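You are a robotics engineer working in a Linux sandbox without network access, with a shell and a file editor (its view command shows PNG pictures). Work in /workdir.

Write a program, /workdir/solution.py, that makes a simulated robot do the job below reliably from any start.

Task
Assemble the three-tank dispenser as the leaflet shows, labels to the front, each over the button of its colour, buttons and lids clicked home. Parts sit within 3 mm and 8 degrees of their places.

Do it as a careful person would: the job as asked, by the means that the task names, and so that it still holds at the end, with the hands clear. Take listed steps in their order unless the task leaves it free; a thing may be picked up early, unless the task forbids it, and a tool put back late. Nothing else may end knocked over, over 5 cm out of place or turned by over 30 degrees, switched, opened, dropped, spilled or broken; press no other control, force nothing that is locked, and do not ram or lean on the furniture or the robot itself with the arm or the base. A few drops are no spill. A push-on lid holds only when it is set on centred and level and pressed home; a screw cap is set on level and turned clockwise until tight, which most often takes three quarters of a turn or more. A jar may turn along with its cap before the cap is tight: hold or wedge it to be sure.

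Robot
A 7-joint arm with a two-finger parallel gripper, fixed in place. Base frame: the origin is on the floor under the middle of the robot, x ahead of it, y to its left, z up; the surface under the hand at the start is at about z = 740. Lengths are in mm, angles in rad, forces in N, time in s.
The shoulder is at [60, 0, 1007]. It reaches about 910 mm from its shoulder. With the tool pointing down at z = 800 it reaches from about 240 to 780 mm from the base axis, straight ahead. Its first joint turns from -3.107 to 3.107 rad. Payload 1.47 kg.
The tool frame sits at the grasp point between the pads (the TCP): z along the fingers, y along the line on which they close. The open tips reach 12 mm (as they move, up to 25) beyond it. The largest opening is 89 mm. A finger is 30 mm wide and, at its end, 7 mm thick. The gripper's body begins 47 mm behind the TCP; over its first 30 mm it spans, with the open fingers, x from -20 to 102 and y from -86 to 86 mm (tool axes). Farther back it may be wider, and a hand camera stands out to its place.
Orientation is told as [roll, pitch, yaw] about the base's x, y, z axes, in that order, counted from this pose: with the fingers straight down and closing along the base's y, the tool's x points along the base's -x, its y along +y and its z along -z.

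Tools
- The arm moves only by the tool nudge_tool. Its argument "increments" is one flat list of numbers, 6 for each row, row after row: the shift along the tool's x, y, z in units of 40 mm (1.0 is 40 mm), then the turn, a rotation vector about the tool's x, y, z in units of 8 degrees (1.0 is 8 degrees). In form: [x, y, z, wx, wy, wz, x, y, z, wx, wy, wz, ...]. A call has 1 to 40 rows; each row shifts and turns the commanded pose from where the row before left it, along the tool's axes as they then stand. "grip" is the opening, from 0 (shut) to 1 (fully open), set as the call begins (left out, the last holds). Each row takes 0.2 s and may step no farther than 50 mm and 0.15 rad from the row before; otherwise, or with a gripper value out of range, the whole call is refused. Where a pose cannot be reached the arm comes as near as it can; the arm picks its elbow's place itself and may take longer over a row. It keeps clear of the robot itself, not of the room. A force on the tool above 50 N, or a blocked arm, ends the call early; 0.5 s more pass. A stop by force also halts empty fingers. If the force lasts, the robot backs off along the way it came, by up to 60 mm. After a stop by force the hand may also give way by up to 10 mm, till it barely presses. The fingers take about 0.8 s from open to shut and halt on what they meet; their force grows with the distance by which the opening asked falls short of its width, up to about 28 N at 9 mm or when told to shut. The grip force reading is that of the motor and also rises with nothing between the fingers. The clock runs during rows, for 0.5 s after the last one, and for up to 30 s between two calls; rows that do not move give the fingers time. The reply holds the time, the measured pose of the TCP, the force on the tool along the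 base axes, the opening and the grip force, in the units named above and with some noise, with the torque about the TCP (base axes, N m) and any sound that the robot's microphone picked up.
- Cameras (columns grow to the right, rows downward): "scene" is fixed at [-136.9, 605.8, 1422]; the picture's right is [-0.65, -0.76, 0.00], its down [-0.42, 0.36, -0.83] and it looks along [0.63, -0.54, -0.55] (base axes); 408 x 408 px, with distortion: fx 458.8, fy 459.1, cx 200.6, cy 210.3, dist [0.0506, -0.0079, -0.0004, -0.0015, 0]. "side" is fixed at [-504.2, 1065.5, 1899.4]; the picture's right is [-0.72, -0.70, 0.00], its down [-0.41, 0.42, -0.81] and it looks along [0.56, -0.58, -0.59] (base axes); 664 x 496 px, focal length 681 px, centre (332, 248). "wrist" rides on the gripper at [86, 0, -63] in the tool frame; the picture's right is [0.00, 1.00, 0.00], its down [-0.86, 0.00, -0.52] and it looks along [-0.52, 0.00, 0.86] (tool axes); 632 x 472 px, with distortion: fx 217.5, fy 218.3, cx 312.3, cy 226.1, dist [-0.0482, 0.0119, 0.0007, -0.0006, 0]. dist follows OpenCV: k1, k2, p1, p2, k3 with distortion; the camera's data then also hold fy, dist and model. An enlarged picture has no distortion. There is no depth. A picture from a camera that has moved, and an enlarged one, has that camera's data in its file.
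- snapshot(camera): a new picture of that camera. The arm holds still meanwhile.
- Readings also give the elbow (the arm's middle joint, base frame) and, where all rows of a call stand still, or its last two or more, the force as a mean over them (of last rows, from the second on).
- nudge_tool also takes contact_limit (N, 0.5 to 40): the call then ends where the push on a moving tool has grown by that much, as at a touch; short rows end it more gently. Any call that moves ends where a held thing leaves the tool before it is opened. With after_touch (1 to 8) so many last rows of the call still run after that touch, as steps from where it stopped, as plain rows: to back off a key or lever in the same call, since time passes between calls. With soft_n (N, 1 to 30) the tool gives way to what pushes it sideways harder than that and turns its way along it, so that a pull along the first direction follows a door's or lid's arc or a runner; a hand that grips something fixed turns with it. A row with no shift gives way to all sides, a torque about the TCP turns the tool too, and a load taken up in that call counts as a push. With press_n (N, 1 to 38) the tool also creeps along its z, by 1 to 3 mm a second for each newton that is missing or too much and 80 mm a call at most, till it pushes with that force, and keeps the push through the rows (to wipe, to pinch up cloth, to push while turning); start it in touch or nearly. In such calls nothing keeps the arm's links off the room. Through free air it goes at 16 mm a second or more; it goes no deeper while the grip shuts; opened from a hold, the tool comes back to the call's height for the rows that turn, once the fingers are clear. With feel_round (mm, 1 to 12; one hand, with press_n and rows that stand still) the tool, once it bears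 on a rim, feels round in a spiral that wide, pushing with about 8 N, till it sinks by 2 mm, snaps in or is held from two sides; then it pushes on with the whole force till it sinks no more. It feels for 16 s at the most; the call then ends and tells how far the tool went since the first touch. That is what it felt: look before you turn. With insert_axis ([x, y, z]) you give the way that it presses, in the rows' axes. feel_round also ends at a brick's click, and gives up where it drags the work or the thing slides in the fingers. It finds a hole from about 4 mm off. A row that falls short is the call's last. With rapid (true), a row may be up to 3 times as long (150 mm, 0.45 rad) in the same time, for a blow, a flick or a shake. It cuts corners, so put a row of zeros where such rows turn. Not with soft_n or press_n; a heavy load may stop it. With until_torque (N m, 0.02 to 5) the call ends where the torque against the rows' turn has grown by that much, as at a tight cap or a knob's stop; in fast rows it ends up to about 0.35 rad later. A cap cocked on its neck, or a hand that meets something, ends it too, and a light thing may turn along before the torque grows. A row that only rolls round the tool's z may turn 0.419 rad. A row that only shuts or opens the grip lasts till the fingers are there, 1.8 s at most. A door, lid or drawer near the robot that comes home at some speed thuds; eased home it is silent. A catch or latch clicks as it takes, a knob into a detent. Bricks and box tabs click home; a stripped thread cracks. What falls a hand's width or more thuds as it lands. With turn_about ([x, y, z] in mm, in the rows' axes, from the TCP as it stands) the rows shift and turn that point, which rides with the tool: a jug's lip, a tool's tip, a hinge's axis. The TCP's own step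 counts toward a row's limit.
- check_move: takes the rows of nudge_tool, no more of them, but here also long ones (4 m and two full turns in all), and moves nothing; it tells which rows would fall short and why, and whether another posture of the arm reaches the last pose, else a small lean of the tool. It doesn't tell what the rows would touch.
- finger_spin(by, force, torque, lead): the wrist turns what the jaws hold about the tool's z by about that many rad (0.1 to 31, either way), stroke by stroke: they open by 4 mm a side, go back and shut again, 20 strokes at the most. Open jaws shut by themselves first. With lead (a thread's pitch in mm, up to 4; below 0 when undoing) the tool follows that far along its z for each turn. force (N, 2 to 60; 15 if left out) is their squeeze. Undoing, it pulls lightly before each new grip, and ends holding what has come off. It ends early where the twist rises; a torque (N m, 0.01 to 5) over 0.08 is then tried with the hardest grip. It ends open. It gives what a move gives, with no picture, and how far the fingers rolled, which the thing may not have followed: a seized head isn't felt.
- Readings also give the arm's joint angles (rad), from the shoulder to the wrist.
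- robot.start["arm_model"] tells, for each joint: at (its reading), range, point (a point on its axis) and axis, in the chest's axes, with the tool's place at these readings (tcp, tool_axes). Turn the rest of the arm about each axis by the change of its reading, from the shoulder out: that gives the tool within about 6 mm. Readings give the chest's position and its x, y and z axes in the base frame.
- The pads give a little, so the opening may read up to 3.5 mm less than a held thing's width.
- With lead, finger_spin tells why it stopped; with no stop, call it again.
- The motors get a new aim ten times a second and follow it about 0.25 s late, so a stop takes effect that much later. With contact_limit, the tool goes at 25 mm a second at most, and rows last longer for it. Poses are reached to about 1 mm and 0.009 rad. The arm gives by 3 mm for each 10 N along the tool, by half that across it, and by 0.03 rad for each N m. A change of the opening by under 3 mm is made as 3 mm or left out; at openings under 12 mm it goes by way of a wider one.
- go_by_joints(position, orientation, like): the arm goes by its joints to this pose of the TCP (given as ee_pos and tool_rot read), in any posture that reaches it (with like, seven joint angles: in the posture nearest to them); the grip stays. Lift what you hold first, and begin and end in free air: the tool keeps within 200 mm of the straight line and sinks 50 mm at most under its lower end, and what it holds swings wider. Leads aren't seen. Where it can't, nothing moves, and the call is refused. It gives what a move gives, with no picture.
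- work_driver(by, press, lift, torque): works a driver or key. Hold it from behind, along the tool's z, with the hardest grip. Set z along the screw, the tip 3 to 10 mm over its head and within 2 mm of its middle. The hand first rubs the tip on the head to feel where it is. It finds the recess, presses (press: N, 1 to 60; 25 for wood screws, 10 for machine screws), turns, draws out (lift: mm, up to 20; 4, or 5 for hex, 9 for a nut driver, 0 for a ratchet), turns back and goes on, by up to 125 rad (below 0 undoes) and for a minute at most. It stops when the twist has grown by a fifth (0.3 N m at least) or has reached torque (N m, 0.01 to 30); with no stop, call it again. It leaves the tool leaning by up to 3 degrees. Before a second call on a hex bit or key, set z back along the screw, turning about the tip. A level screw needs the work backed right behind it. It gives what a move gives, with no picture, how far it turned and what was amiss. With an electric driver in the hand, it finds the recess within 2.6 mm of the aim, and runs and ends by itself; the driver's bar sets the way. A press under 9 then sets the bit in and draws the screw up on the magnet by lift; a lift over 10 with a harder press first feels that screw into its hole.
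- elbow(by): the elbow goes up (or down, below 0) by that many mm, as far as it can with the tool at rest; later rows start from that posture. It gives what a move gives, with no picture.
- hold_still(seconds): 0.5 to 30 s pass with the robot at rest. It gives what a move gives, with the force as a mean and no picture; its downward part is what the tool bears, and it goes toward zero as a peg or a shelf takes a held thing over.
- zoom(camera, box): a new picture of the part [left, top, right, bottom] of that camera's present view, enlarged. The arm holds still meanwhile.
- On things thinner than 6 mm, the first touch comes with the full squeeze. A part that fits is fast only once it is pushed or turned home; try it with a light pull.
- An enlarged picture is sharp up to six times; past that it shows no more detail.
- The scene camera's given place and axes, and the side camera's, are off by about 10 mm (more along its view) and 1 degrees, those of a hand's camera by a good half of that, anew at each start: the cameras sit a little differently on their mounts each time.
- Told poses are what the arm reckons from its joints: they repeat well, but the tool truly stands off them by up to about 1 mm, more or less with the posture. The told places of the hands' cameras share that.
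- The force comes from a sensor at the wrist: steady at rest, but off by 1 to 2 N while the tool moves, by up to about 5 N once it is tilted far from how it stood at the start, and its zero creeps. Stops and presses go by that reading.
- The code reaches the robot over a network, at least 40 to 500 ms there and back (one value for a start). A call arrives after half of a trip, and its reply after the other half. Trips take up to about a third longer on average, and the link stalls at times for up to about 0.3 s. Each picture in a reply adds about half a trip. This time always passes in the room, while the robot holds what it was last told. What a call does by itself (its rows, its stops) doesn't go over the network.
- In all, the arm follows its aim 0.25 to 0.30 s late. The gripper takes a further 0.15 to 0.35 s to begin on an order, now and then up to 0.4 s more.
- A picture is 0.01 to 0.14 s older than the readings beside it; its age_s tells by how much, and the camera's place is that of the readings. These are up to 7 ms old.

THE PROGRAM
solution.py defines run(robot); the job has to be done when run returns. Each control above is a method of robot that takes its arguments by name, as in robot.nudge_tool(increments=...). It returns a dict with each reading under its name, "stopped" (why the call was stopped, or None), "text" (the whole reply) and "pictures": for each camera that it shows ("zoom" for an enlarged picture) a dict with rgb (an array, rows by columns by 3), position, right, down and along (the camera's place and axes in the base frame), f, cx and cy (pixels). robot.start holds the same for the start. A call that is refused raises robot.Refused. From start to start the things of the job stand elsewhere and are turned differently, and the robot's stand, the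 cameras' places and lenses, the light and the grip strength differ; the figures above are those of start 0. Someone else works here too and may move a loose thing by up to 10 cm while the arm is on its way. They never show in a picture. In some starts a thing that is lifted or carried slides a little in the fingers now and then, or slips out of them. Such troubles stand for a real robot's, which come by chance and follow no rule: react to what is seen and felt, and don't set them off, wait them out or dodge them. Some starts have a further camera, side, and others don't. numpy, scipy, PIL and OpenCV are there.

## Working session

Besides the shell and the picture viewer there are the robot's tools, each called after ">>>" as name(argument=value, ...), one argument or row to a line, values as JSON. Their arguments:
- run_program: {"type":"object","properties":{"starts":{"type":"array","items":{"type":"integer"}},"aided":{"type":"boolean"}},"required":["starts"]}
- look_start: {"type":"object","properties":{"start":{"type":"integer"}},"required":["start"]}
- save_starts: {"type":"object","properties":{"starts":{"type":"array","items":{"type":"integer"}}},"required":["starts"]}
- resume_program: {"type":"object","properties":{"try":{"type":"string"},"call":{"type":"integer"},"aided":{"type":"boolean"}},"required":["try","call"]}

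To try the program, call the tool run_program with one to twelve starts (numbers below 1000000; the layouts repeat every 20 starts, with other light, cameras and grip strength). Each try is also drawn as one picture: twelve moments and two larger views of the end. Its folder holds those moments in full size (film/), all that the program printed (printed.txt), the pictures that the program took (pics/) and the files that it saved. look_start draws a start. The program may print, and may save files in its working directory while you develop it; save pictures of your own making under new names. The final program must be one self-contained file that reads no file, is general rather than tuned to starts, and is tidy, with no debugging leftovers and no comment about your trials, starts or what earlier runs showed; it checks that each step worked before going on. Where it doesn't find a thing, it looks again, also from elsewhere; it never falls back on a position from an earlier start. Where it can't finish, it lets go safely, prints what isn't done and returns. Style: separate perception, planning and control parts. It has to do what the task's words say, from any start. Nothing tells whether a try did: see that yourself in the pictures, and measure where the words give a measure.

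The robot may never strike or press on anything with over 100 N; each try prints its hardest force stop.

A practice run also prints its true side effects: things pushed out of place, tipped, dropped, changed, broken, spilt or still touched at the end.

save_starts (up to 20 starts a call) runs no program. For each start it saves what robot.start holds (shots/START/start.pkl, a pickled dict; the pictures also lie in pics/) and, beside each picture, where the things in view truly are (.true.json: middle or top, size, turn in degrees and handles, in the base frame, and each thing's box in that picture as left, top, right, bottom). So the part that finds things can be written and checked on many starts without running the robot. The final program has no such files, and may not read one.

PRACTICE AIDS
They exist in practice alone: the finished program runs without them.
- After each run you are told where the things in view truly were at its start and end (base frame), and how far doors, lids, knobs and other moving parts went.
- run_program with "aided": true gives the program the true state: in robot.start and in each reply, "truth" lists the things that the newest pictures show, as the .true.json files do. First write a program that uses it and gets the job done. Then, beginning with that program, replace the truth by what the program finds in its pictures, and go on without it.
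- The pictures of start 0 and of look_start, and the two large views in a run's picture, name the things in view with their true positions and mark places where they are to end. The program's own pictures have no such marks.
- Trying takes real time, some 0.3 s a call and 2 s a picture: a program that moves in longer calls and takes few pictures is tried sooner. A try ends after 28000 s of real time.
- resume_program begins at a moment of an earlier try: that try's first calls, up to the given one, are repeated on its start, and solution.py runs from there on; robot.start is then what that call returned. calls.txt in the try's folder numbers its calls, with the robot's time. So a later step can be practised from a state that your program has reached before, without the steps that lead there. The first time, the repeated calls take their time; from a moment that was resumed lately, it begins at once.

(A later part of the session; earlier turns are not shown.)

```bash
cd /workdir && cat src/60_control.py
```

```text
# ======================================================================================
# Control: the arm and its camera
# ======================================================================================

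class Trouble(Exception):
    """A step did not go as planned."""


class NoWay(Trouble):
    """The arm can't get to a pose."""


class Missing(Trouble):
    """A part is nowhere to be found."""


# What can end a step: a trouble, or numbers that go wrong on a picture with nothing to fit in it.
MISHAPS = (Trouble, ValueError, LookupError, ArithmeticError, RuntimeError, cv2.error)


class Arm:
    """Moves the hand, and keeps track of the pose that it was last told to take."""

    def __init__(self, robot):
        self.robot, self.clicks, self.loaded, self.asked_gap = robot, 0, False, FULL_GAP
        self._read(robot.start)
        self.aim = self.pose.copy()

    def _read(self, reply):
        self.gap, self.angles = reply["finger_gap"], np.array(reply["joint angles"])
        self.force, self.moment = np.array(reply.get("mean force", reply["force"])), np.array(reply["moment"])
        self.pose = shift(*reply["ee_pos"])
        self.pose[:3, :3] = Rotation.from_euler("xyz", reply["tool_rot"]).as_matrix()
        self.pose = self.pose @ FINGERS_DOWN
        self.clicks += any(word in str(reply.get("heard", "")) for word in ("snap", "click"))

    def _call(self, control, aim, **arguments):
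        """Runs a control that should end at the aim. Gives the reason if it ended early."""
        try:
            reply = getattr(self.robot, control)(**arguments)
        except self.robot.Refused as refusal:
            raise NoWay(str(refusal)) from refusal
        self._read(reply)
        short = "out of reach" in reply["text"]
        self.aim = self.pose.copy() if reply["stopped"] or short else aim.copy()
        if short:
            raise NoWay("the arm fell short of its aim")
        return reply["stopped"]

    def _rows(self, poses):
        steps = [untwist(inverse(a) @ b) for a, b in zip([self.aim, *poses], poses)]
        return (np.array(steps) / np.repeat([40.0, deg(8)], 3)).ravel().tolist()

    def _nudge(self, poses, **options):
        for first in range(0, len(poses), 40):
            some = poses[first:first + 40]
            stopped = self._call("nudge_tool", some[-1], increments=self._rows(some), **options)
            if stopped:
                return stopped
        return None

    def _line(self, target, step):
        angle = np.linalg.norm(untwist(inverse(self.aim) @ target)[3:])
        count = int(max(apart(self.aim, target) / step, angle / 0.1)) + 1
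        return [between(self.aim, target, (k + 1) / count) for k in range(count)]

    @property
    def wrist_flipped(self):
        """Tells whether the wrist is bent over backward, where it soon runs out of range."""
        return self.angles[5] < -0.7 or abs(self.angles[4]) > 2

    def reaches(self, course, then=()):
        """Tells whether the arm, as it stands, can follow a course and then go to some more poses."""
        some = course[::-(len(course) // (40 - len(then)) + 1)][::-1] + list(then)
        try:
            return "every row is in reach" in self.robot.check_move(increments=self._rows(some))["text"]
        except self.robot.Refused:
            return False

    def follow(self, poses):
        stopped = self._nudge(poses)
        if stopped:
            raise Trouble(stopped)

    def move(self, target, step=20.0, rest=0):
        """Goes along a straight line, and stands still for some rows."""
        for _ in range(3):
            stopped = self._nudge(self._line(target, step) + [target] * rest)
            if not stopped:
                return
            tips_came_off = "left the tool" in stopped and not self.loaded   # off what they had pressed
            if not tips_came_off:
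                break
        raise Trouble(stopped)

    def feel(self, target, limit=5.0, step=4.0):
        """Goes slowly along a straight line. Tells whether it was stopped on the way."""
        return bool(self._nudge(self._line(target, step), contact_limit=limit))

    def approach(self, target):
        """Goes slowly to a pose that should be free."""
        if self.feel(target, 6.0, 8.0):
            raise Trouble("the hand met something on its way")

    def settle(self, target, within=0.5, free=UP):
        """Corrects the aim until the hand is at the target; along one direction less exactly."""
        for _ in range(3):
            error = untwist(inverse(self.pose) @ target)
            off = self.pose[:3, :3] @ error[:3]
            if np.linalg.norm(off - 0.5 * free * (off @ free)) < within and np.linalg.norm(error[3:]) < 0.013:
                break
            self.move(self.aim @ twist(error * (1.0 if np.linalg.norm(off) > 2 else 0.6)))

    def push(self, way, step, unloaded):
        """Pushes on by a step and gives way to side forces. Gives the force against the way."""
        load = self.force - unloaded
        side = load - way * (load @ way)
        self.move(shift(*way * step + (0.2 * side).clip(-1.5, 1.5)) @ self.aim, rest=2)
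        return -(self.force - unloaded) @ way

    def feel_round(self, way):
        """Feels round for the opening with what the hand holds."""
        self._nudge([self.aim] * 2, press_n=10, feel_round=4, insert_axis=(way @ self.aim[:3, :3]).tolist())
        self.aim = self.pose.copy()

    def relax(self, unloaded):
        """Eases off until the hand hardly bears on anything."""
        for _ in range(5):
            load = self.force - unloaded
            if np.linalg.norm(load) < 4:
                break
            self.move(between(self.aim, self.pose, 0.8) if np.linalg.norm(load) > 10
                      else shift(*0.25 * load) @ self.aim, rest=2)

    def grip(self, gap):
        self._nudge([self.aim], grip=float(np.clip(gap / FULL_GAP, 0, 1)))
        self.asked_gap, self.loaded = gap, gap == 0 and self.gap > 2

    def ease_grip(self, widest):
        """Goes from the full squeeze to a light one, without letting go."""
        if self.asked_gap == 0:
            self.grip(min(self.gap - 2.5, widest))
            self.loaded = True

    def rest(self):
        """Stands still and gives the force. Stops leave the aim in doubt: a free hand tells it anew."""
        self._nudge([self.aim] * 2)
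        if np.linalg.norm(self.force) < 6 and apart(self.aim, self.pose) > 1.5:
            LOG("  resync", (self.pose - self.aim)[:3, 3])
            self.aim = self.pose.copy()
        return self.force

    def swing(self, pose, posture):
        """Goes to a pose by the joints. The shoulder only turns along while the elbow is out to one side."""
        if abs(self.angles[1]) < 0.2 and abs(self.angles[0] - posture[0]) > 0.6:
            self._call("elbow", self.aim, by=-30)
        angles = Rotation.from_matrix((pose @ FINGERS_DOWN)[:3, :3]).as_euler("xyz")
        stopped = self._call("go_by_joints", pose, position=pose[:3, 3].tolist(),
                             orientation=angles.tolist(), like=posture.tolist())
        if stopped:
            raise Trouble(stopped)


class Camera:
    """Takes the wrist camera's pictures."""

    def __init__(self, arm):
        self.arm, self.rig = arm, Rig()
        self.lens = arm.robot.start["pictures"]["wrist"]
        self.size = np.array(self.lens["rgb"].shape[1::-1])

    def view(self, picture):
        return View(picture, self.rig, self.arm.pose, self.arm.gap)

    def whole(self):
        return self.view(self.arm.robot.snapshot(camera="wrist")["pictures"]["wrist"])

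    def part(self, middle, times):
        """A picture that is enlarged so many times about a pixel."""
        half = self.size / 2 / np.clip(times, 1, 6)
        middle = np.clip(middle, half, self.size - half)
        corners = np.r_[middle - half, middle + half].round().astype(int)
        return self.view(self.arm.robot.zoom(camera="wrist", box=corners.tolist())["pictures"]["zoom"])

    def halves(self):
        """Two enlarged pictures of what the gripper leaves in sight."""
        return [self.part(self.size * (x, 0.37), 2) for x in (0.26, 0.74)]

    def close(self, points, margin=8.0):
        """An enlarged picture that holds these points, with a margin in mm."""
        local = apply(inverse(self.arm.pose @ self.rig.place @ self.rig.mount), points)
        depth = local[:, 2:].clip(40)
        flat = (local[:, :2] / depth).clip(-1.5, 1.5)
        flat *= 1 + self.lens["dist"][0] * (flat ** 2).sum(1, keepdims=True)
        low, high = (flat - margin / depth).min(0), (flat + margin / depth).max(0)
        middle = (low + high) / 2 * self.lens["f"] + (self.lens["cx"], self.lens["cy"])
        return self.part(middle, (self.size / (high - low) / self.lens["f"]).min())
```

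```bash
cd /workdir && cat src/70_job.py
```

```text
# ======================================================================================
# Control: taking parts up and setting them down
# ======================================================================================

class Handler(Worker):
    """Takes parts up, watches how they lie in the fingers, and sets them down."""

    def __init__(self, robot):
        super().__init__(robot)
        self.width = 0.0   # of the part in the fingers

    def holding(self, kind):
        """Tells whether the opening fits the part's width; a rubber ring gives more."""
        gap = self.arm.gap
        return -(7 if kind == "ring" else 3.5) < gap - self.width < 3 and gap > self.arm.asked_gap + 1.5

    def find_again(self, thing, span, blockers):
        """A close look at a part that is about to be gripped. Gives its pose; if hidden, as last seen."""
        yaws = turns(thing.kind, span if RESTS[thing.kind][thing.tilt] else 0)
        view = self.camera.close(thing.corners, span + 6)
        if not in_sight(view, thing, blockers):
            LOG("  hidden")
            return thing.pose
        seen = examine([view], thing, self.scene.wood, blockers, (span, span, 0), yaws)
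        LOG("  seen", DEBUG[-1].notes, SHOW(inverse(thing.pose) @ DEBUG[-1].pose))
        if seen is None or (thing.kind == "button" and abs(wrap(seen.hue - thing.hue)) > 0.7):
            raise Trouble(f"the {thing.kind} is no longer where it was")
        return seen.pose

    def pick(self, grasp):
        """Grips a part, after checking that nothing near it has been moved, and measures how it is held."""
        arm, scene, thing = self.arm, self.scene, grasp.thing
        LOG("PICK", thing.kind, thing.tilt, grasp.part[:3, 3], "cost", round(grasp.cost, 2), "gap", grasp.gap, SHOW(grasp.pose @ FINGERS_DOWN))
        self.planner.tried.append(grasp.pose)
        lift = scene.table.height + FREE_AIR - apply(grasp.pose, hand_points(grasp.gap))[:, 2].min()
        self.travel_with(shift(z=max(lift, 45)) @ grasp.pose, grasp.gap, with_leeway(grasp.pose))
        arm.rest()
        if scene.changed(self.camera.whole(), grasp.part[:3, 3]):
            raise Trouble("something has been moved")
        arm.approach(shift(z=45) @ grasp.pose)
        blockers = scene.everything(but=thing)
        thing.pose = self.find_again(thing.at(grasp.part), 8.0, blockers)
        target = thing.pose @ grasp.hand
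        arm.move(shift(z=45) @ target)
        arm.approach(target)
        arm.settle(target, 1.0)
        closer = self.find_again(thing, 2.0, blockers)
        if apart(closer, thing.pose) > 3:
            thing.pose = closer
            arm.approach(closer @ grasp.hand)
        arm.grip(0)
        self.width = grasp.width
        if not self.holding(thing.kind):
            raise Trouble(f"the fingers missed the {thing.kind}")
        fit = fit_shape([self.camera.close(thing.corners, 10)], squeezed(thing.kind, grasp.hand, arm.gap),
                        thing.pose, (2, 3, 0, 0, 0, 0.05), FINE, blockers, thing.ground)
        LOG("  gripped", round(fit.match, 2), fit.points, SHOW(grasp.hand @ inverse(arm.pose) @ fit.pose))
        gone = [thing, *self.planner.contents(thing)]
        scene.loose = [other for other in scene.loose if other not in gone]
        may_hide_parts = thing.kind == "tray" and any(self.lost.values())
        self.stale |= len(gone) > 1 or may_hide_parts
        self.held = thing.at(inverse(arm.pose) @ fit.pose)
        self.draw_out()

    def draw_out(self):
        """Takes a tray or a button that reaches into the housing out to the front."""
        arm, housing = self.arm, self.scene.housing
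        x, y, z = apply(inverse(housing) @ arm.pose, self.held.corners).T
        inside = (x > -37) & (x < WALL_FRONT + 3) & (np.abs(y) < 112) & (z < SHELF_TOP - 3)
        if HANDLING[self.held.kind].way[0] and inside.any():
            arm.approach(shift(z=max(PLATE_TOP + 12 - z.min(), 0)) @ arm.aim)
            arm.approach(shift(*housing[:3, 0] * (-62 - x[inside].max())) @ arm.aim)

    def check_hold(self, also=np.zeros((0, 3))):
        """Measures anew how the part lies between the fingers: it may have slid.

        Gives the picture, which shows some further points as well.
        """
        held = self.held
        if not self.holding(held.kind):
            raise Trouble(f"the {held.kind} has left the fingers")
        corners = apply(self.arm.pose, held.corners)
        view = self.camera.close(np.r_[corners, corners - 20 * UP, also], 12)
        pose = find_in_fingers(view, held, self.arm.gap, self.scene.built())
        held.pose = inverse(view.tool) @ (shift(z=-12) @ view.tool @ held.pose if pose is None else pose)
        if pose is None:
            raise Trouble(f"it can't be told how the {held.kind} lies in the fingers")
        return view

    def let_go(self):
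        self.arm.grip(self.width + 9)
        self.held = None

    def put_down(self, depth):
        """Lowers the held part until it touches something, and lets go."""
        self.arm.feel(shift(z=-depth) @ self.arm.aim, 3.0, 2.0)
        if not self.holding(self.held.kind):
            raise Trouble(f"the {self.held.kind} has left the fingers")
        self.let_go()

    def set_aside(self, tilt, keep_free=()):
        """Sets the held part down on a free spot of the table, at this tilt."""
        arm, held = self.arm, self.held
        self.draw_out()
        spots = self.planner.free_spots(held.at(arm.pose @ held.pose), inverse(held.pose), tilt, keep_free)
        for spot in itertools.islice(spots, 6):
            LOG("ASIDE", held.kind, tilt, spot.pose[:3, 3], SHOW(spot.pose @ inverse(held.pose) @ FINGERS_DOWN))
            down = spot.pose @ inverse(held.pose)
            if self.glide(shift(z=CARRY_GAP) @ down, with_leeway(down)):
                self.check_hold()
                arm.move(shift(z=CARRY_GAP) @ spot.pose @ inverse(held.pose))
                self.put_down(CARRY_GAP + 8)
                self.scene.loose.append(spot)
                self.stale |= tilt != held.tilt
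                if spot.kind == "tank" and spot.hue is None and not self.stale:
                    self.rise()
                    self.scene.loose[-1] = self.study_tank(spot, [], False)
                return
        raise NoWay(f"there is no room to set the {held.kind} down")

    def clear_away(self, things, keep_free=()):
        """Moves one of these things, or something that hinders that, to a free spot."""
        grasp = self.planner.grasp_for_clearing(things)
        if grasp is None:
            raise NoWay(f"the {things[0].kind} can't be taken up")
        self.pick(grasp)
        self.set_aside(grasp.thing.tilt, [(WORKING_ROOM, self.scene.housing), *keep_free])

    def stand_up(self, thing):
        """Turns a fallen part toward upright; where it lies badly for that, moves it first."""
        grasp = self.planner.grasp_for_righting(thing)
        if grasp is None:
            return self.clear_away([thing])
        self.pick(grasp)
        return self.set_aside(righted(thing.tilt))

    def recover(self):
        """Gets the hand empty and free after something went wrong."""
        arm = self.arm
        with contextlib.suppress(*MISHAPS):
            arm.rest()
            if self.held and self.holding(self.held.kind):
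                self.set_aside(self.held.tilt)
        if self.held:
            self.stale = True
            with contextlib.suppress(Trouble):
                if self.holding(self.held.kind):
                    lowest = apply(arm.pose, hand_points(arm.gap))[:, 2].min()
                    self.put_down(lowest - self.scene.table.height + 2)
            self.held = None
        with contextlib.suppress(Trouble):
            if arm.loaded:
                arm.grip(arm.gap + 9)
            self.rise()


# ======================================================================================
# The job
# ======================================================================================

TRAY = ("tray", 1)
STEPS = [TRAY] + [(kind, bay) for kind in ("button", "valve", "ring", "tank", "lid") for bay in range(3)]
RESTS_ON = {"ring": "valve", "tank": "ring", "lid": "tank"}
COLOURED = ("button", "tank")
BAY_NAMES = ("left", "middle", "right")
ATTEMPTS = 8          # for each step
HARDEST_PUSH = 41.0
THREADED = 4.0        # how far over its seat a ring is let go


class Assembler(Handler):
    """Fetches the parts one by one, puts them in and checks them."""

    def __init__(self, robot):
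        super().__init__(robot)
        self.done, self.failures = set(), dict.fromkeys(STEPS, 0)
        self.tray_searched = set()

    def belongs(self, thing, bay):
        """Tells whether a part may go in this bay: buttons and labels must have the leaflet's colour."""
        if thing.kind not in COLOURED:
            return True
        return thing.hue is not None and np.argmin(np.abs(wrap(np.array(self.bay_hues) - thing.hue))) == bay

    def fetch(self, kind, bay):
        """Takes up a part for this seat, after standing it up and clearing away what hinders that."""
        scene, seat = self.scene, seat_of(kind, bay, self.scene.housing)
        for _ in range(10):
            if self.stale:
                self.survey()
            things = [thing for thing in scene.loose if thing.kind == kind]
            ready = [thing for thing in things if not thing.tilt and self.belongs(thing, bay)]
            fallen = [thing for thing in things if thing.tilt]
            unread = [thing for thing in things if not thing.tilt and kind == "tank" and thing.hue is None]
            grasps = filter(None, [self.planner.grasp_for_seat(thing, seat) for thing in ready])
            grasp = min(grasps, key=lambda grasp: grasp.cost + 4 * len(grasp.in_way), default=None)
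            if grasp and not grasp.in_way:
                return self.pick(grasp)
            if grasp:
                self.clear_away(grasp.in_way, [(hand_shape(grasp.gap), grasp.pose)])
            elif self.may_lie_in_tray(kind, bay, ready + fallen):
                self.take_tray_out()
                raise NoWay("the tray has to go back in first")
            elif ready:
                self.clear_away(ready)
            elif unread:
                self.clear_away(unread)
            elif fallen:
                self.stand_up(fallen[0])
            else:
                raise Missing(f"no {kind} for the {BAY_NAMES[bay]} bay is in sight")
        raise NoWay(f"the way to the {kind} can't be cleared")

    def may_lie_in_tray(self, kind, bay, things):
        """Tells whether the part for a seat may be in the fitted tray, and the tray can come out for it."""
        tray = self.scene.fitted.get(TRAY)
        if tray is None or (not things and (not self.lost[kind] or (kind, bay) in self.tray_searched)):
            return False
        self.tray_searched.add((kind, bay))
        return (all(thing in self.planner.contents(tray) for thing in things)
                and self.planner.can_fit("tray", tray.pose))

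    def take_tray_out(self):
        """Sets the fitted tray aside, so that what lies in it can be seen and reached."""
        tray = self.scene.fitted.pop(TRAY)
        self.scene.loose.append(tray)
        self.done.discard(TRAY)
        self.clear_away([tray])
        self.stale, self.lost = True, dict.fromkeys(SHAPES, 0)

    # ---- Putting a part in

    def local_seat(self, view, kind, bay):
        """The seat as this view shows it: the arm's reckoning is off a little with each posture."""
        scene = self.scene
        in_hand = [(SHAPES[kind], view.tool @ self.held.pose)] if self.held else []
        if kind == "lid":
            tank = scene.fitted["tank", bay]
            freedom = (1.0, 1.0, 0.3, 0, 0, 0.02)
            if in_hand:
                rim = search_shape([view], TANK_RIM, tank.pose, (3, 3, 0), 0.5, deg([-2, 0, 2]), in_hand)
                fit = fit_shape([view], TANK_RIM, rim, freedom, FINE[2:], in_hand, noise=0.0)
            else:
                fit = fit_shape([view], *tank.placed, freedom, FINE[1:], noise=0.0)
            LOG("  seat", round(fit.match, 2), fit.points, SHOW(inverse(tank.pose) @ fit.pose))
            return fit.pose @ shift(z=HANDLING["lid"].seat[1] - HANDLING["tank"].seat[1])
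        fit = fit_shape([view], HOUSING, scene.housing, (1.0, 1.0, 0.3, 0, 0, 0.002), FINE[1:],
                        in_hand + scene.built()[1:], noise=0.0)
        LOG("  seat", round(fit.match, 2), fit.points, SHOW(inverse(scene.housing) @ fit.pose))
        if kind == "ring" and in_hand:   # it has little play on its pin, so the valve itself is aimed at
            valve = fit_shape([view], SHAPES["valve"], seat_of("valve", bay, fit.pose), (1, 1, 0, 0, 0, 0),
                              FINE[1:], in_hand + scene.built(but=("valve", bay)), noise=0.0)
            LOG("  valve", round(valve.match, 2), valve.points, SHOW(inverse(seat_of("valve", bay, fit.pose)) @ valve.pose))
            if valve.match > 0.6:
                return valve.pose @ shift(z=HANDLING["ring"].seat[1] - HANDLING["valve"].seat[1])
        return seat_of(kind, bay, fit.pose)

    def drive(self, home, way, unloaded, limit_at):
        """Pushes toward home in small steps, up to a force that depends on how far it still is.

        A part that slips on as the hand eases off is pushed again. Gives the distance left; if the
        part has slid in the fingers, the distance at which it was held up.
        """
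        arm, clicks, force, held_up = self.arm, self.arm.clicks, 0.0, []

        def short():
            return (home - arm.pose)[:3, 3] @ way

        def finished():
            return force >= limit_at(short()) or short() < -4 or (arm.clicks > clicks and short() < 3)
        for _ in range(30):
            if finished():
                arm.relax(unloaded)
                if finished():
                    break
                force = 0.0
            force = arm.push(way, np.clip((limit_at(short()) - force) / 2.2, 1.0, 3.0), unloaded)
            held_up += [short()] if force > 22 else []
        arm.relax(unloaded)
        LOG("  driven: short", round(short(), 1), "force", round(force, 1), "clicks", arm.clicks - clicks, "side", (home - arm.pose)[:3, 3])
        return 0.0 if arm.clicks > clicks else held_up[0] if held_up and short() < -2.5 else short()

    def lower_between_rails(self, seat, home):
        """Lowers the tray onto the plate. Where it meets a rail, it steps away from that side."""
        arm, high, unloaded = self.arm, self.arm.aim, self.arm.moment
        for _ in range(6):
            arm.feel(shift(z=-16) @ high, 3.0, 2.5)
            LOG("  lowered", (arm.pose - home)[:3, 3])
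            if (arm.pose - home)[2, 3] < 3:
                return True
            arm.move(shift(z=-1.5) @ arm.aim, rest=2)
            high = shift(*-np.sign((arm.moment - unloaded) @ seat[:3, 0]) * 0.8 * seat[:3, 1]) @ high
            arm.move(high)
        return False

    def thread_ring(self, home, unloaded, again):
        """Lowers the ring down its pin, from where it slides home by itself. Tells whether it is on.

        A squeezed ring springs out of the fingers if it is forced. So the grip is eased, and the push is
        light until the pin shows by spreading the fingers, or the aim has been measured again.
        """
        arm = self.arm

        def short():
            return (arm.pose - home)[2, 3]
        arm.ease_grip(self.width - 5.5)
        eased = arm.gap
        LOG("  eased", arm.asked_gap, arm.gap)
        arm.feel(shift(z=THREADED - short()) @ arm.aim, 3.0, 1.5)
        LOG("  felt", (arm.pose - home)[:3, 3], arm.gap, arm.force - unloaded)
        for _ in range(14):
            if short() < THREADED + 3.5 or not self.holding("ring"):
                break
            force = arm.push(-UP, 1.5 if short() > 14 else 3.0, unloaded)
            if force > (13 if again or arm.gap > eased + 1 else 6):
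                break
        arm.relax(unloaded)
        LOG("  threaded", (arm.pose - home)[:3, 3], arm.gap)
        return short() < 13

    def push_in(self, kind, home, way, unloaded, feel_round=False):
        """Pushes the held part into its seat. Tells whether it got well in."""
        arm, how = self.arm, HANDLING[kind]

        def limit_at(short):
            return 14.0 if short > how.rim - 3 else HARDEST_PUSH if how.clicks or short > 2 else 7.0
        arm.feel(shift(*way * ((home - arm.pose)[:3, 3] @ way + 4)) @ arm.aim, 5.0, 2.5)
        LOG("  felt", (home - arm.pose)[:3, 3])
        short = self.drive(home, way, unloaded, limit_at) if self.holding(kind) else np.inf
        if short > how.rim - 3 and feel_round and self.holding(kind):
            arm.feel_round(way)
            short = self.drive(home, way, unloaded, limit_at)
        return -3.5 < short < 0.55 * how.rim

    def put_in(self, kind, seat, again):
        """Takes the held part along its way in. Tells whether it got well in; if not, backs out."""
        arm, way = self.arm, seat[:3, :3] @ HANDLING[kind].way
        hover, start, home = [stop @ inverse(self.held.pose) for stop in way_in(kind, seat)]
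        arm.move(hover)
        unloaded = arm.rest()
        arm.feel(start, 6.0, 8.0)
        if apart(arm.pose, start) < 4:
            arm.settle(start, 0.6, way)
            if kind == "ring":
                went_in = self.thread_ring(home, unloaded, again)
            elif kind == "tray":
                went_in = self.lower_between_rails(seat, home) and self.push_in(kind, home, way, unloaded)
            else:
                went_in = self.push_in(kind, home, way, unloaded, again)
            if went_in:
                return True
            arm.move(start)
        arm.move(hover)
        return False

    def insert(self, kind, bay):
        """Puts the held part in its seat and lets go. Gives the seat as it was seen."""
        seat = seat_of(kind, bay, self.scene.housing)
        hover, start, home = [stop @ inverse(self.held.pose) for stop in way_in(kind, seat)]
        self.travel(hover, [start, *with_leeway(home)])
        for attempt in range(4):
            view = self.check_hold(Thing(kind, seat).corners)
            if not self.planner.can_insert(kind, inverse(self.held.pose), seat):
                raise NoWay(f"the {kind} has slid too far in the fingers")
            seat = self.local_seat(view, kind, bay)
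            if self.put_in(kind, seat, attempt > 0) and self.holding(kind):
                self.let_go()
                return seat
        raise Trouble(f"the {kind} doesn't go in")

    def press_home(self, kind, seat):
        """Presses a part that sits in its seat home with the finger tips."""
        arm, how = self.arm, HANDLING[kind]
        (gap, x, z), way = how.press, seat[:3, :3] @ how.way
        home = seat @ hand_pose((x, 0, z + finger_reach(gap)), 0)
        start = shift(*-way * (how.rim + 5)) @ home

        def limit_at(short):
            return HARDEST_PUSH if how.clicks else 28.0 if short > 1.5 else 14.0
        arm.move(shift(z=35) @ arm.aim)
        self.travel_with(start, gap, with_leeway(home))
        unloaded = arm.rest()
        arm.settle(start, 0.8, way)
        arm.feel(shift(*way * (how.rim + 9)) @ arm.aim, 5.0, 2.5)
        self.drive(home, way, unloaded, limit_at)
        arm.move(start)

    def inspect(self, kind, bay, yaw):
        """Looks at a seat. Gives it as seen, and the part that is found in or just before it."""
        scene, shape, how = self.scene, SHAPES[kind], HANDLING[kind]
        seat = seat_of(kind, bay, scene.housing)
        target = apply(seat, corners_of(shape).mean(0))
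        if not self.visit(viewpoint(target, far, heading(seat) + yaw, deg(tilt))
                          for far, tilt in ((190, -8), (190, 0), (240, 0), (300, 8))):
            raise NoWay(f"the {kind} can't be looked at")
        view = self.camera.close(Thing(kind, seat).corners, 22)
        seat = self.local_seat(view, kind, bay)
        others = scene.built(but=(kind, bay))
        along = np.abs(how.way)
        guess = search_shape([view], shape, seat @ shift(*-8 * how.way), 11 * along, 1.0, blockers=others)
        freedom = np.r_[0.6 + 2 * along, 0.02, 0.02, 0.03]
        fit = fit_shape([view], shape, guess, freedom, FINE, others, noise=0.0)
        thing = recognise([view], Thing(kind, fit.pose, match=fit.match), scene.wood, others)
        LOG("  placed", kind, DEBUG[-1].notes, fit.points, SHOW(inverse(seat) @ fit.pose), thing is not None)
        if thing and kind == "tank":
            thing = read_label([view], thing, scene.wood, others)
        return seat, thing if fit.match > 0.5 else None

    # ---- The steps

    def install(self, kind, bay):
        """Fetches a part and puts it in. One that should click and did not is pressed home."""
        arm, scene = self.arm, self.scene
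        self.fetch(kind, bay)
        part, clicks = self.held.at(seat_of(kind, bay, scene.housing)), arm.clicks
        try:
            seat = self.insert(kind, bay)
        except Trouble:
            if self.held and not self.holding(kind) and apart(arm.pose @ self.held.pose, part.pose) < 55:
                scene.fitted[kind, bay] = part   # it may have dropped into its seat; a look there will tell
            raise
        scene.fitted[kind, bay] = part
        if HANDLING[kind].clicks and arm.clicks == clicks:
            self.press_home(kind, seat)

    def confirm(self, kind, bay):
        """Makes sure that the right part is home in a seat, pressing it if it stands out."""
        for yaw in deg([0, 25, -25]):
            seat, thing = self.inspect(kind, bay, yaw)
            if thing is None or not self.belongs(thing, bay):
                continue
            off = untwist(inverse(seat) @ thing.pose)
            if np.linalg.norm(off[3:]) > deg(6):
                continue
            if off[:3] @ HANDLING[kind].way < -2:
                self.press_home(kind, seat)
            elif np.linalg.norm(off[:3]) < 2.6:
                return
        del self.scene.fitted[kind, bay]
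        raise Trouble(f"the {kind} is not in its place")

    def next_step(self):
        """The first step of the leaflet that is not done, can be done and has not been given up."""
        for kind, bay in STEPS:
            ready = kind not in RESTS_ON or (RESTS_ON[kind], bay) in self.done
            if ready and (kind, bay) not in self.done and self.failures[kind, bay] < ATTEMPTS:
                return kind, bay
        return None

    def work(self):
        """Goes through the steps. After a mishap it frees the hand and takes the step up again."""
        while step := self.next_step():
            try:
                LOG("=====", *step)
                LOG_STATE(self)
                if step not in self.scene.fitted:
                    self.install(*step)
                self.confirm(*step)
                self.done.add(step)
            except MISHAPS as trouble:
                LOG("TROUBLE", *step, trouble, "" if isinstance(trouble, Trouble) else "CRASH " + __import__("traceback").format_exc())
                LOG_STATE(self)
                self.failures[step] += ATTEMPTS / 2 if isinstance(trouble, Missing) else 1
                self.stale |= not isinstance(trouble, NoWay)
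                if self.failures[step] >= 2 and step not in self.scene.fitted:
                    self.done.discard((RESTS_ON.get(step[0]), step[1]))   # the fault may lie in the part below
                self.recover()

    def assemble(self):
        """Does all the steps; then tries again what is left, and looks at each part with nothing on it."""
        self.work()
        self.failures = {step: min(count, ATTEMPTS - 3) for step, count in self.failures.items()}
        self.done = {(RESTS_ON[kind], bay) for kind, bay in self.done if kind in RESTS_ON}
        self.work()


def run(robot):
    try:
        job = Assembler(robot)
    except MISHAPS as trouble:
        print("Nothing is done: the table was not found.", trouble)
        return
    try:
        job.get_bearings()
        LOG_CAL(job)
        job.assemble()
    except MISHAPS as trouble:
        print("Stopped:", trouble)
    finally:
        job.recover()
    missing = [kind if kind == "tray" else f"{BAY_NAMES[bay]} {kind}" for kind, bay in STEPS
               if (kind, bay) not in job.done]
    print("Not done: " + ", ".join(missing) if missing else "The dispenser is assembled.")
```

```bash
cd /workdir && ls runs | tail -15; sed -n 400,416p runs/053_start66/calls.txt | cut -c1-260; cat src/65_worker.py
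```

```text
053_start65
053_start66
053_start67
053_start69
053_start72
054_start21
054_start26
054_start31
055_start66
056_start66
057_start66
058_start66
059_start66
060_start66
061_start66
400 680.1 s zoom
401 682.5 s nudge_tool
402 682.8 s zoom
403 683.6 s check_move
404 688.8 s nudge_tool
405 689.1 s zoom
406 690.5 s nudge_tool
407 691.7 s nudge_tool
408 692.9 s nudge_tool
409 694.4 s nudge_tool
410 698.2 s nudge_tool
411 699.6 s nudge_tool
412 700.8 s nudge_tool
413 702.2 s nudge_tool
414 702.5 s check_move
415 704.3 s nudge_tool
416 704.6 s zoom
# ======================================================================================
# Control: getting about and looking round
# ======================================================================================

class Worker:
    """Takes the hand through the room and keeps the scene up to date."""

    def __init__(self, robot):
        self.arm, self.kinematics = Arm(robot), Kinematics(robot.start)
        self.camera = Camera(self.arm)
        groups = [[self.camera.view(picture) if name == "wrist" else View(picture, Rig())]
                  for name, picture in robot.start["pictures"].items()]
        self.scene = Scene(find_table(groups, TABLE_HEIGHT))
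        self.planner = Planner(self.kinematics, self.scene)
        self.held = None   # the thing in the fingers, with its pose in the tool's axes
        self.bay_hues = None
        self.stale = False   # whether things may lie otherwise than the scene has them
        self.lost = dict.fromkeys(SHAPES, 0)   # how many of each kind the last survey missed

    def points(self):
        """Points on the hand and on what it holds."""
        return hand_points(self.arm.gap, self.held and self.held.placed)

    def rise(self, height=FREE_AIR):
        """Lifts the hand straight up, over everything loose."""
        lift = self.scene.table.height + height - apply(self.arm.aim, self.points())[:, 2].min()
        if lift > 5:
            self.arm.move(shift(z=lift) @ self.arm.aim)

    def glide(self, goal, then=()):
        """Goes to a pose, over or round whatever is in the way. Tells whether there was a way.

        The arm arrives in a posture from which it reaches the further poses as well.
        """
        arm = self.arm
        if self.planner.room_at(goal, arm.gap) < 0.5:
            LOG("  NOWAY no room", goal[:3, 3])
            return False
        load, sure = self.held and self.held.corners, not self.stale and not any(self.lost.values())
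        for course in self.planner.courses(arm.aim, goal, arm.angles, self.points(), load, sure):
            if arm.reaches(course, then):
                arm.follow(course)
                return True
            LOG("  NOWAY", goal[:3, 3])
        return False

    def untangle(self):
        """Brings the arm back to its plain posture, at a place where the hand has room to swing."""
        arm = self.arm
        postures = self.kinematics.plain_postures(heading(self.scene.table.axes), arm.angles)
        for posture in () if arm.wrist_flipped else postures:
            pose = self.kinematics.pose_at(posture)
            if self.planner.room_at(pose, arm.gap, SWING_ROOM) >= SWING_ROOM and self.glide(pose):
                with contextlib.suppress(NoWay):
                    return arm.swing(pose, posture)
        return self.unwind()

    def unwind(self):
        """Brings the arm to its plain posture by the joints, from wherever it is."""
        arm, chance = self.arm, np.random.default_rng(0)
        for _ in range(4):
            with contextlib.suppress(NoWay):
                self.rise(FREE_AIR + 110)
            with contextlib.suppress(NoWay):
                way = self.planner.joint_way(arm.angles, self.points(), chance)
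                for posture in way:
                    arm.swing(self.kinematics.pose_at(posture), posture)
                if way and not arm.wrist_flipped:
                    return

    def travel(self, goal, then=()):
        """Goes to a pose; an empty hand does so by way of the plain posture if that helps."""
        elbow_askew = abs(self.arm.angles[2]) > 1.0 and apart(self.arm.pose, goal) > 170
        if not self.held and (elbow_askew or self.arm.wrist_flipped):
            self.untangle()
        if self.glide(goal, then):
            return
        if not self.held and np.isfinite(self.kinematics.costs([goal])[0]):
            self.untangle()
            if self.glide(goal, then):
                return
        raise NoWay("there is no clear way")

    def travel_with(self, goal, gap, then):
        """Takes the empty hand to a pose and an opening. On the way it has the narrower one."""
        self.rise()
        if gap < self.arm.gap:
            self.arm.grip(gap)
        self.travel(goal, then)
        if abs(self.arm.angles[0]) > 2.6:   # the shoulder has wound up on the way
            self.untangle()
            self.travel(goal, then)
        if gap > self.arm.gap + 1:
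            self.arm.grip(gap)

    def visit(self, poses):
        """Goes to the first of these poses that can be reached."""
        for pose in poses:
            try:
                if self.planner.room_at(pose, self.arm.gap) > 12:
                    self.travel(pose)
                    return True
            except NoWay:
                continue
        return False

    def overhead(self, x, ys):
        """Pictures from above a row of places on the table, the nearer end first."""
        table, views = self.scene.table, []
        backward = apply(inverse(table.axes), self.arm.pose[:3, 3])[1] > ys.mean()
        for y in ys[::-1] if backward else ys:
            if self.visit(overhead_views(table, self.kinematics.shoulder, x, y)):
                views += self.camera.halves()
        return views

    def front_row(self, attempt):
        table = self.scene.table
        inset, margin = ((140, 190), (60, 120), (220, 260))[attempt % 3]
        ys = np.linspace(table.low[1] + margin, table.high[1] - margin, 5)
        return self.overhead(table.low[0] + inset, ys)

    def back_row(self, attempt):
        table = self.scene.table
        middle = apply(inverse(table.axes), self.scene.housing[:3, 3])[1] + (0, -60, 60)[attempt % 3]
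        return self.overhead(table.high[0] - 100, middle + np.array([-130, 30, 220]))

    def find_fixtures(self):
        """Finds the table's edges, the housing and the leaflet; gives the views that show them."""
        scene, views = self.scene, []
        for attempt in range(3):
            views += self.front_row(attempt)
            scene.table = find_table([views], scene.table.height)
            survey = Survey(views, scene.table)
            housing, leaflet = survey.find_housing(), survey.find_leaflet()
            if housing is not None and leaflet is not None:
                scene.housing = find_mount(survey.nearest(housing, 3), HOUSING, housing)
                scene.leaflet = scene.housing @ inverse(housing) @ leaflet
                return views
        raise Trouble("the housing and the leaflet were not found")

    def calibrate(self, overhead):
        """Finds the camera's mount and the housing's pose, from several sides."""
        scene = self.scene
        views = Survey(overhead, scene.table).nearest(scene.housing, 3)
        corners = apply(scene.housing, corners_of(HOUSING))
        for y, *angles in ((0, 100, 5), (-30, -80, 5), (-40, 0, 5), (50, 0, -12)):
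            views += self.look_from(scene.housing @ shift(-10, y, 80), corners, [angles], (290, 350, 420))
        fingers = [view.with_hand() for view in overhead[:12]]
        rough = find_mount(views, HOUSING, scene.housing)
        fit = fit_shape(views, HOUSING, rough, (5, 5, 3, 0, 0, 0.03), (3, 2, 2, 1.5, 1),
                        noise=ROUGH_NOISE, finger_views=fingers)
        if fit.match < 0.5:
            raise Trouble("the views of the housing don't agree")
        fit = fit_shape(views, HOUSING, fit.pose, (5, 5, 3, 0, 0, 0.01), (2, 1.5, 1, 1), finger_views=fingers)
        sunk = TABLE_HEIGHT - fit.pose[2, 3]   # within the pictures' error, the told height is the better one
        level = shift(z=sunk * (abs(sunk) < 3)) @ fit.pose
        scene.housing = fit_shape(views, HOUSING, level, (5, 5, 0, 0, 0, 0.01), (1.5, 1, 1, 0.7, 0.7, 0.5),
                                  finger_views=fingers).pose
        scene.table = find_table([overhead], scene.housing[2, 3])

    def look_from(self, target, points, angles, distances):
        """Yields enlarged pictures of some points from each reachable yaw and tilt (degrees) about a pose."""
        for yaw, tilt in angles:
            if self.visit(viewpoint(target[:3, 3], far, heading(target) + deg(yaw), deg(tilt))
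                          for far in distances):
                yield self.camera.close(points, 15)

    def ledges_for(self, kind):
        """The places above the table where a part can come to rest, each as its axes and half sizes."""
        scene, how = self.scene, HANDLING[kind]
        ledges = [(scene.housing @ shift(-35, 0, PLATE_TOP), (65, 150, 0)),
                  (scene.housing @ shift(z=SHELF_TOP), (22, 120, 0))]
        ledges += [(thing.pose @ shift(z=TRAY_FLOOR), (36, 88, 0))
                   for thing in scene.loose if thing.kind == "tray"]
        ledges += [(seat_of(kind, bay, scene.housing) @ shift(z=how.rim / 2), (12, 12, how.rim / 2 + 1))
                   for bay in range(len(BAY_Y)) if (kind, bay) not in scene.fitted and how.way[2]]
        return ledges

    def search_ledges(self, views, missing):
        """Looks for parts that have fallen on the housing, at a seat or into the tray."""
        scene, housing = self.scene, self.scene.housing
        views = [*views, *self.look_from(housing @ shift(-25, 0, 60), apply(housing, corners_of(HOUSING)),
                                         ((-40, -10), (0, -20), (0, 20), (40, -10)), (300, 350, 420))]
        survey = Survey(views, scene.table)
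        for kind in filter(missing.get, missing):
            found = survey.search_ledges(kind, missing[kind], self.ledges_for(kind), scene.everything())
            LOG("  on ledges", [(t.kind, t.tilt, t.pose[:3, 3].round().tolist(), round(float(t.match), 2)) for t in found])
            scene.loose += found
        return views

    def study_tank(self, tank, views, fallen):
        """Finds which end of a tank is up and where its label is, if need be from closer by."""
        scene, blockers = self.scene, self.scene.everything(but=tank)
        front = heading(scene.table.axes) - heading(tank.ground)
        yaws = sorted((45, -45, 135, -135), key=lambda yaw: abs(wrap(deg(yaw) - front)))
        angles = [(yaw, -12) for yaw in yaws]
        closer = self.look_from(tank.ground @ shift(z=40), tank.corners, angles, (240, 300, 380))
        while True:
            tank = right_end_up(views, tank, blockers) if fallen else tank
            tank = tank if tank.tilt else read_label(views, tank, scene.wood, blockers)
            view = next(closer, None) if tank.hue is None and not tank.tilt else None
            if view is None:
                LOG("  tank", tank.tilt, tank.hue)
                return tank
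            views = [*views, view]

    def missing(self):
        """How many parts of each kind are neither fitted nor known to lie about."""
        kinds = [thing.kind for thing in [*self.scene.loose, *self.scene.fitted.values()]]
        return {kind: (1 if kind == "tray" else len(BAY_Y)) - kinds.count(kind) for kind in SHAPES}

    def survey(self, views=()):
        """Finds the loose parts. While any is newly missing it looks again, from other places."""
        scene = self.scene
        for attempt in range(3):
            fallen = not views
            if not views:
                self.rise()
                views = self.front_row(attempt) + self.back_row(attempt)
            survey = Survey(views, scene.table)
            scene.wood, leaflet, scene.loose = survey.wood, survey.find_leaflet(), []
            scene.leaflet = scene.leaflet if leaflet is None else leaflet
            scene.loose = survey.find_parts(self.missing(), scene.everything(), fallen)
            if fallen and any(self.missing().values()):
                views = self.search_ledges(views, self.missing())
            LOG("SURVEY", [(t.kind, t.tilt, *t.pose[:2, 3].round().tolist(), round(float(t.match), 2)) for t in scene.loose])
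            if attempt == 2 or all(count <= self.lost[kind] for kind, count in self.missing().items()):
                break
            views = ()
        self.lost, self.stale = self.missing(), False
        for index, thing in enumerate(scene.loose):
            if thing.kind == "tank":
                scene.loose[index] = self.study_tank(thing, views, fallen)

    def read_leaflet(self, views):
        """Reads which colour belongs in which bay, if need be from closer by."""
        scene = self.scene
        plan = scene.leaflet @ SHEET_PLAN
        corners = apply(plan, [(0, y, z) for y in (-70, 70) for z in (-38, 38)])
        closer = self.look_from(plan, corners, ((0, -25), (25, -25), (-25, -25), (0, -10)), (260, 320, 400))
        for some in itertools.chain([views], ([view] for view in closer)):
            self.bay_hues = read_leaflet(some, scene.leaflet, scene.wood, scene.everything()[1:])
            if self.bay_hues:
                return
        raise Trouble("the leaflet can't be read")

    def get_bearings(self):
        """Finds out all that has to be known before the first part is touched."""
        self.arm.grip(FULL_GAP)
        views = self.find_fixtures()
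        views += self.back_row(0)
        self.calibrate(views)
        self.survey(views)
        self.read_leaflet(views)
```

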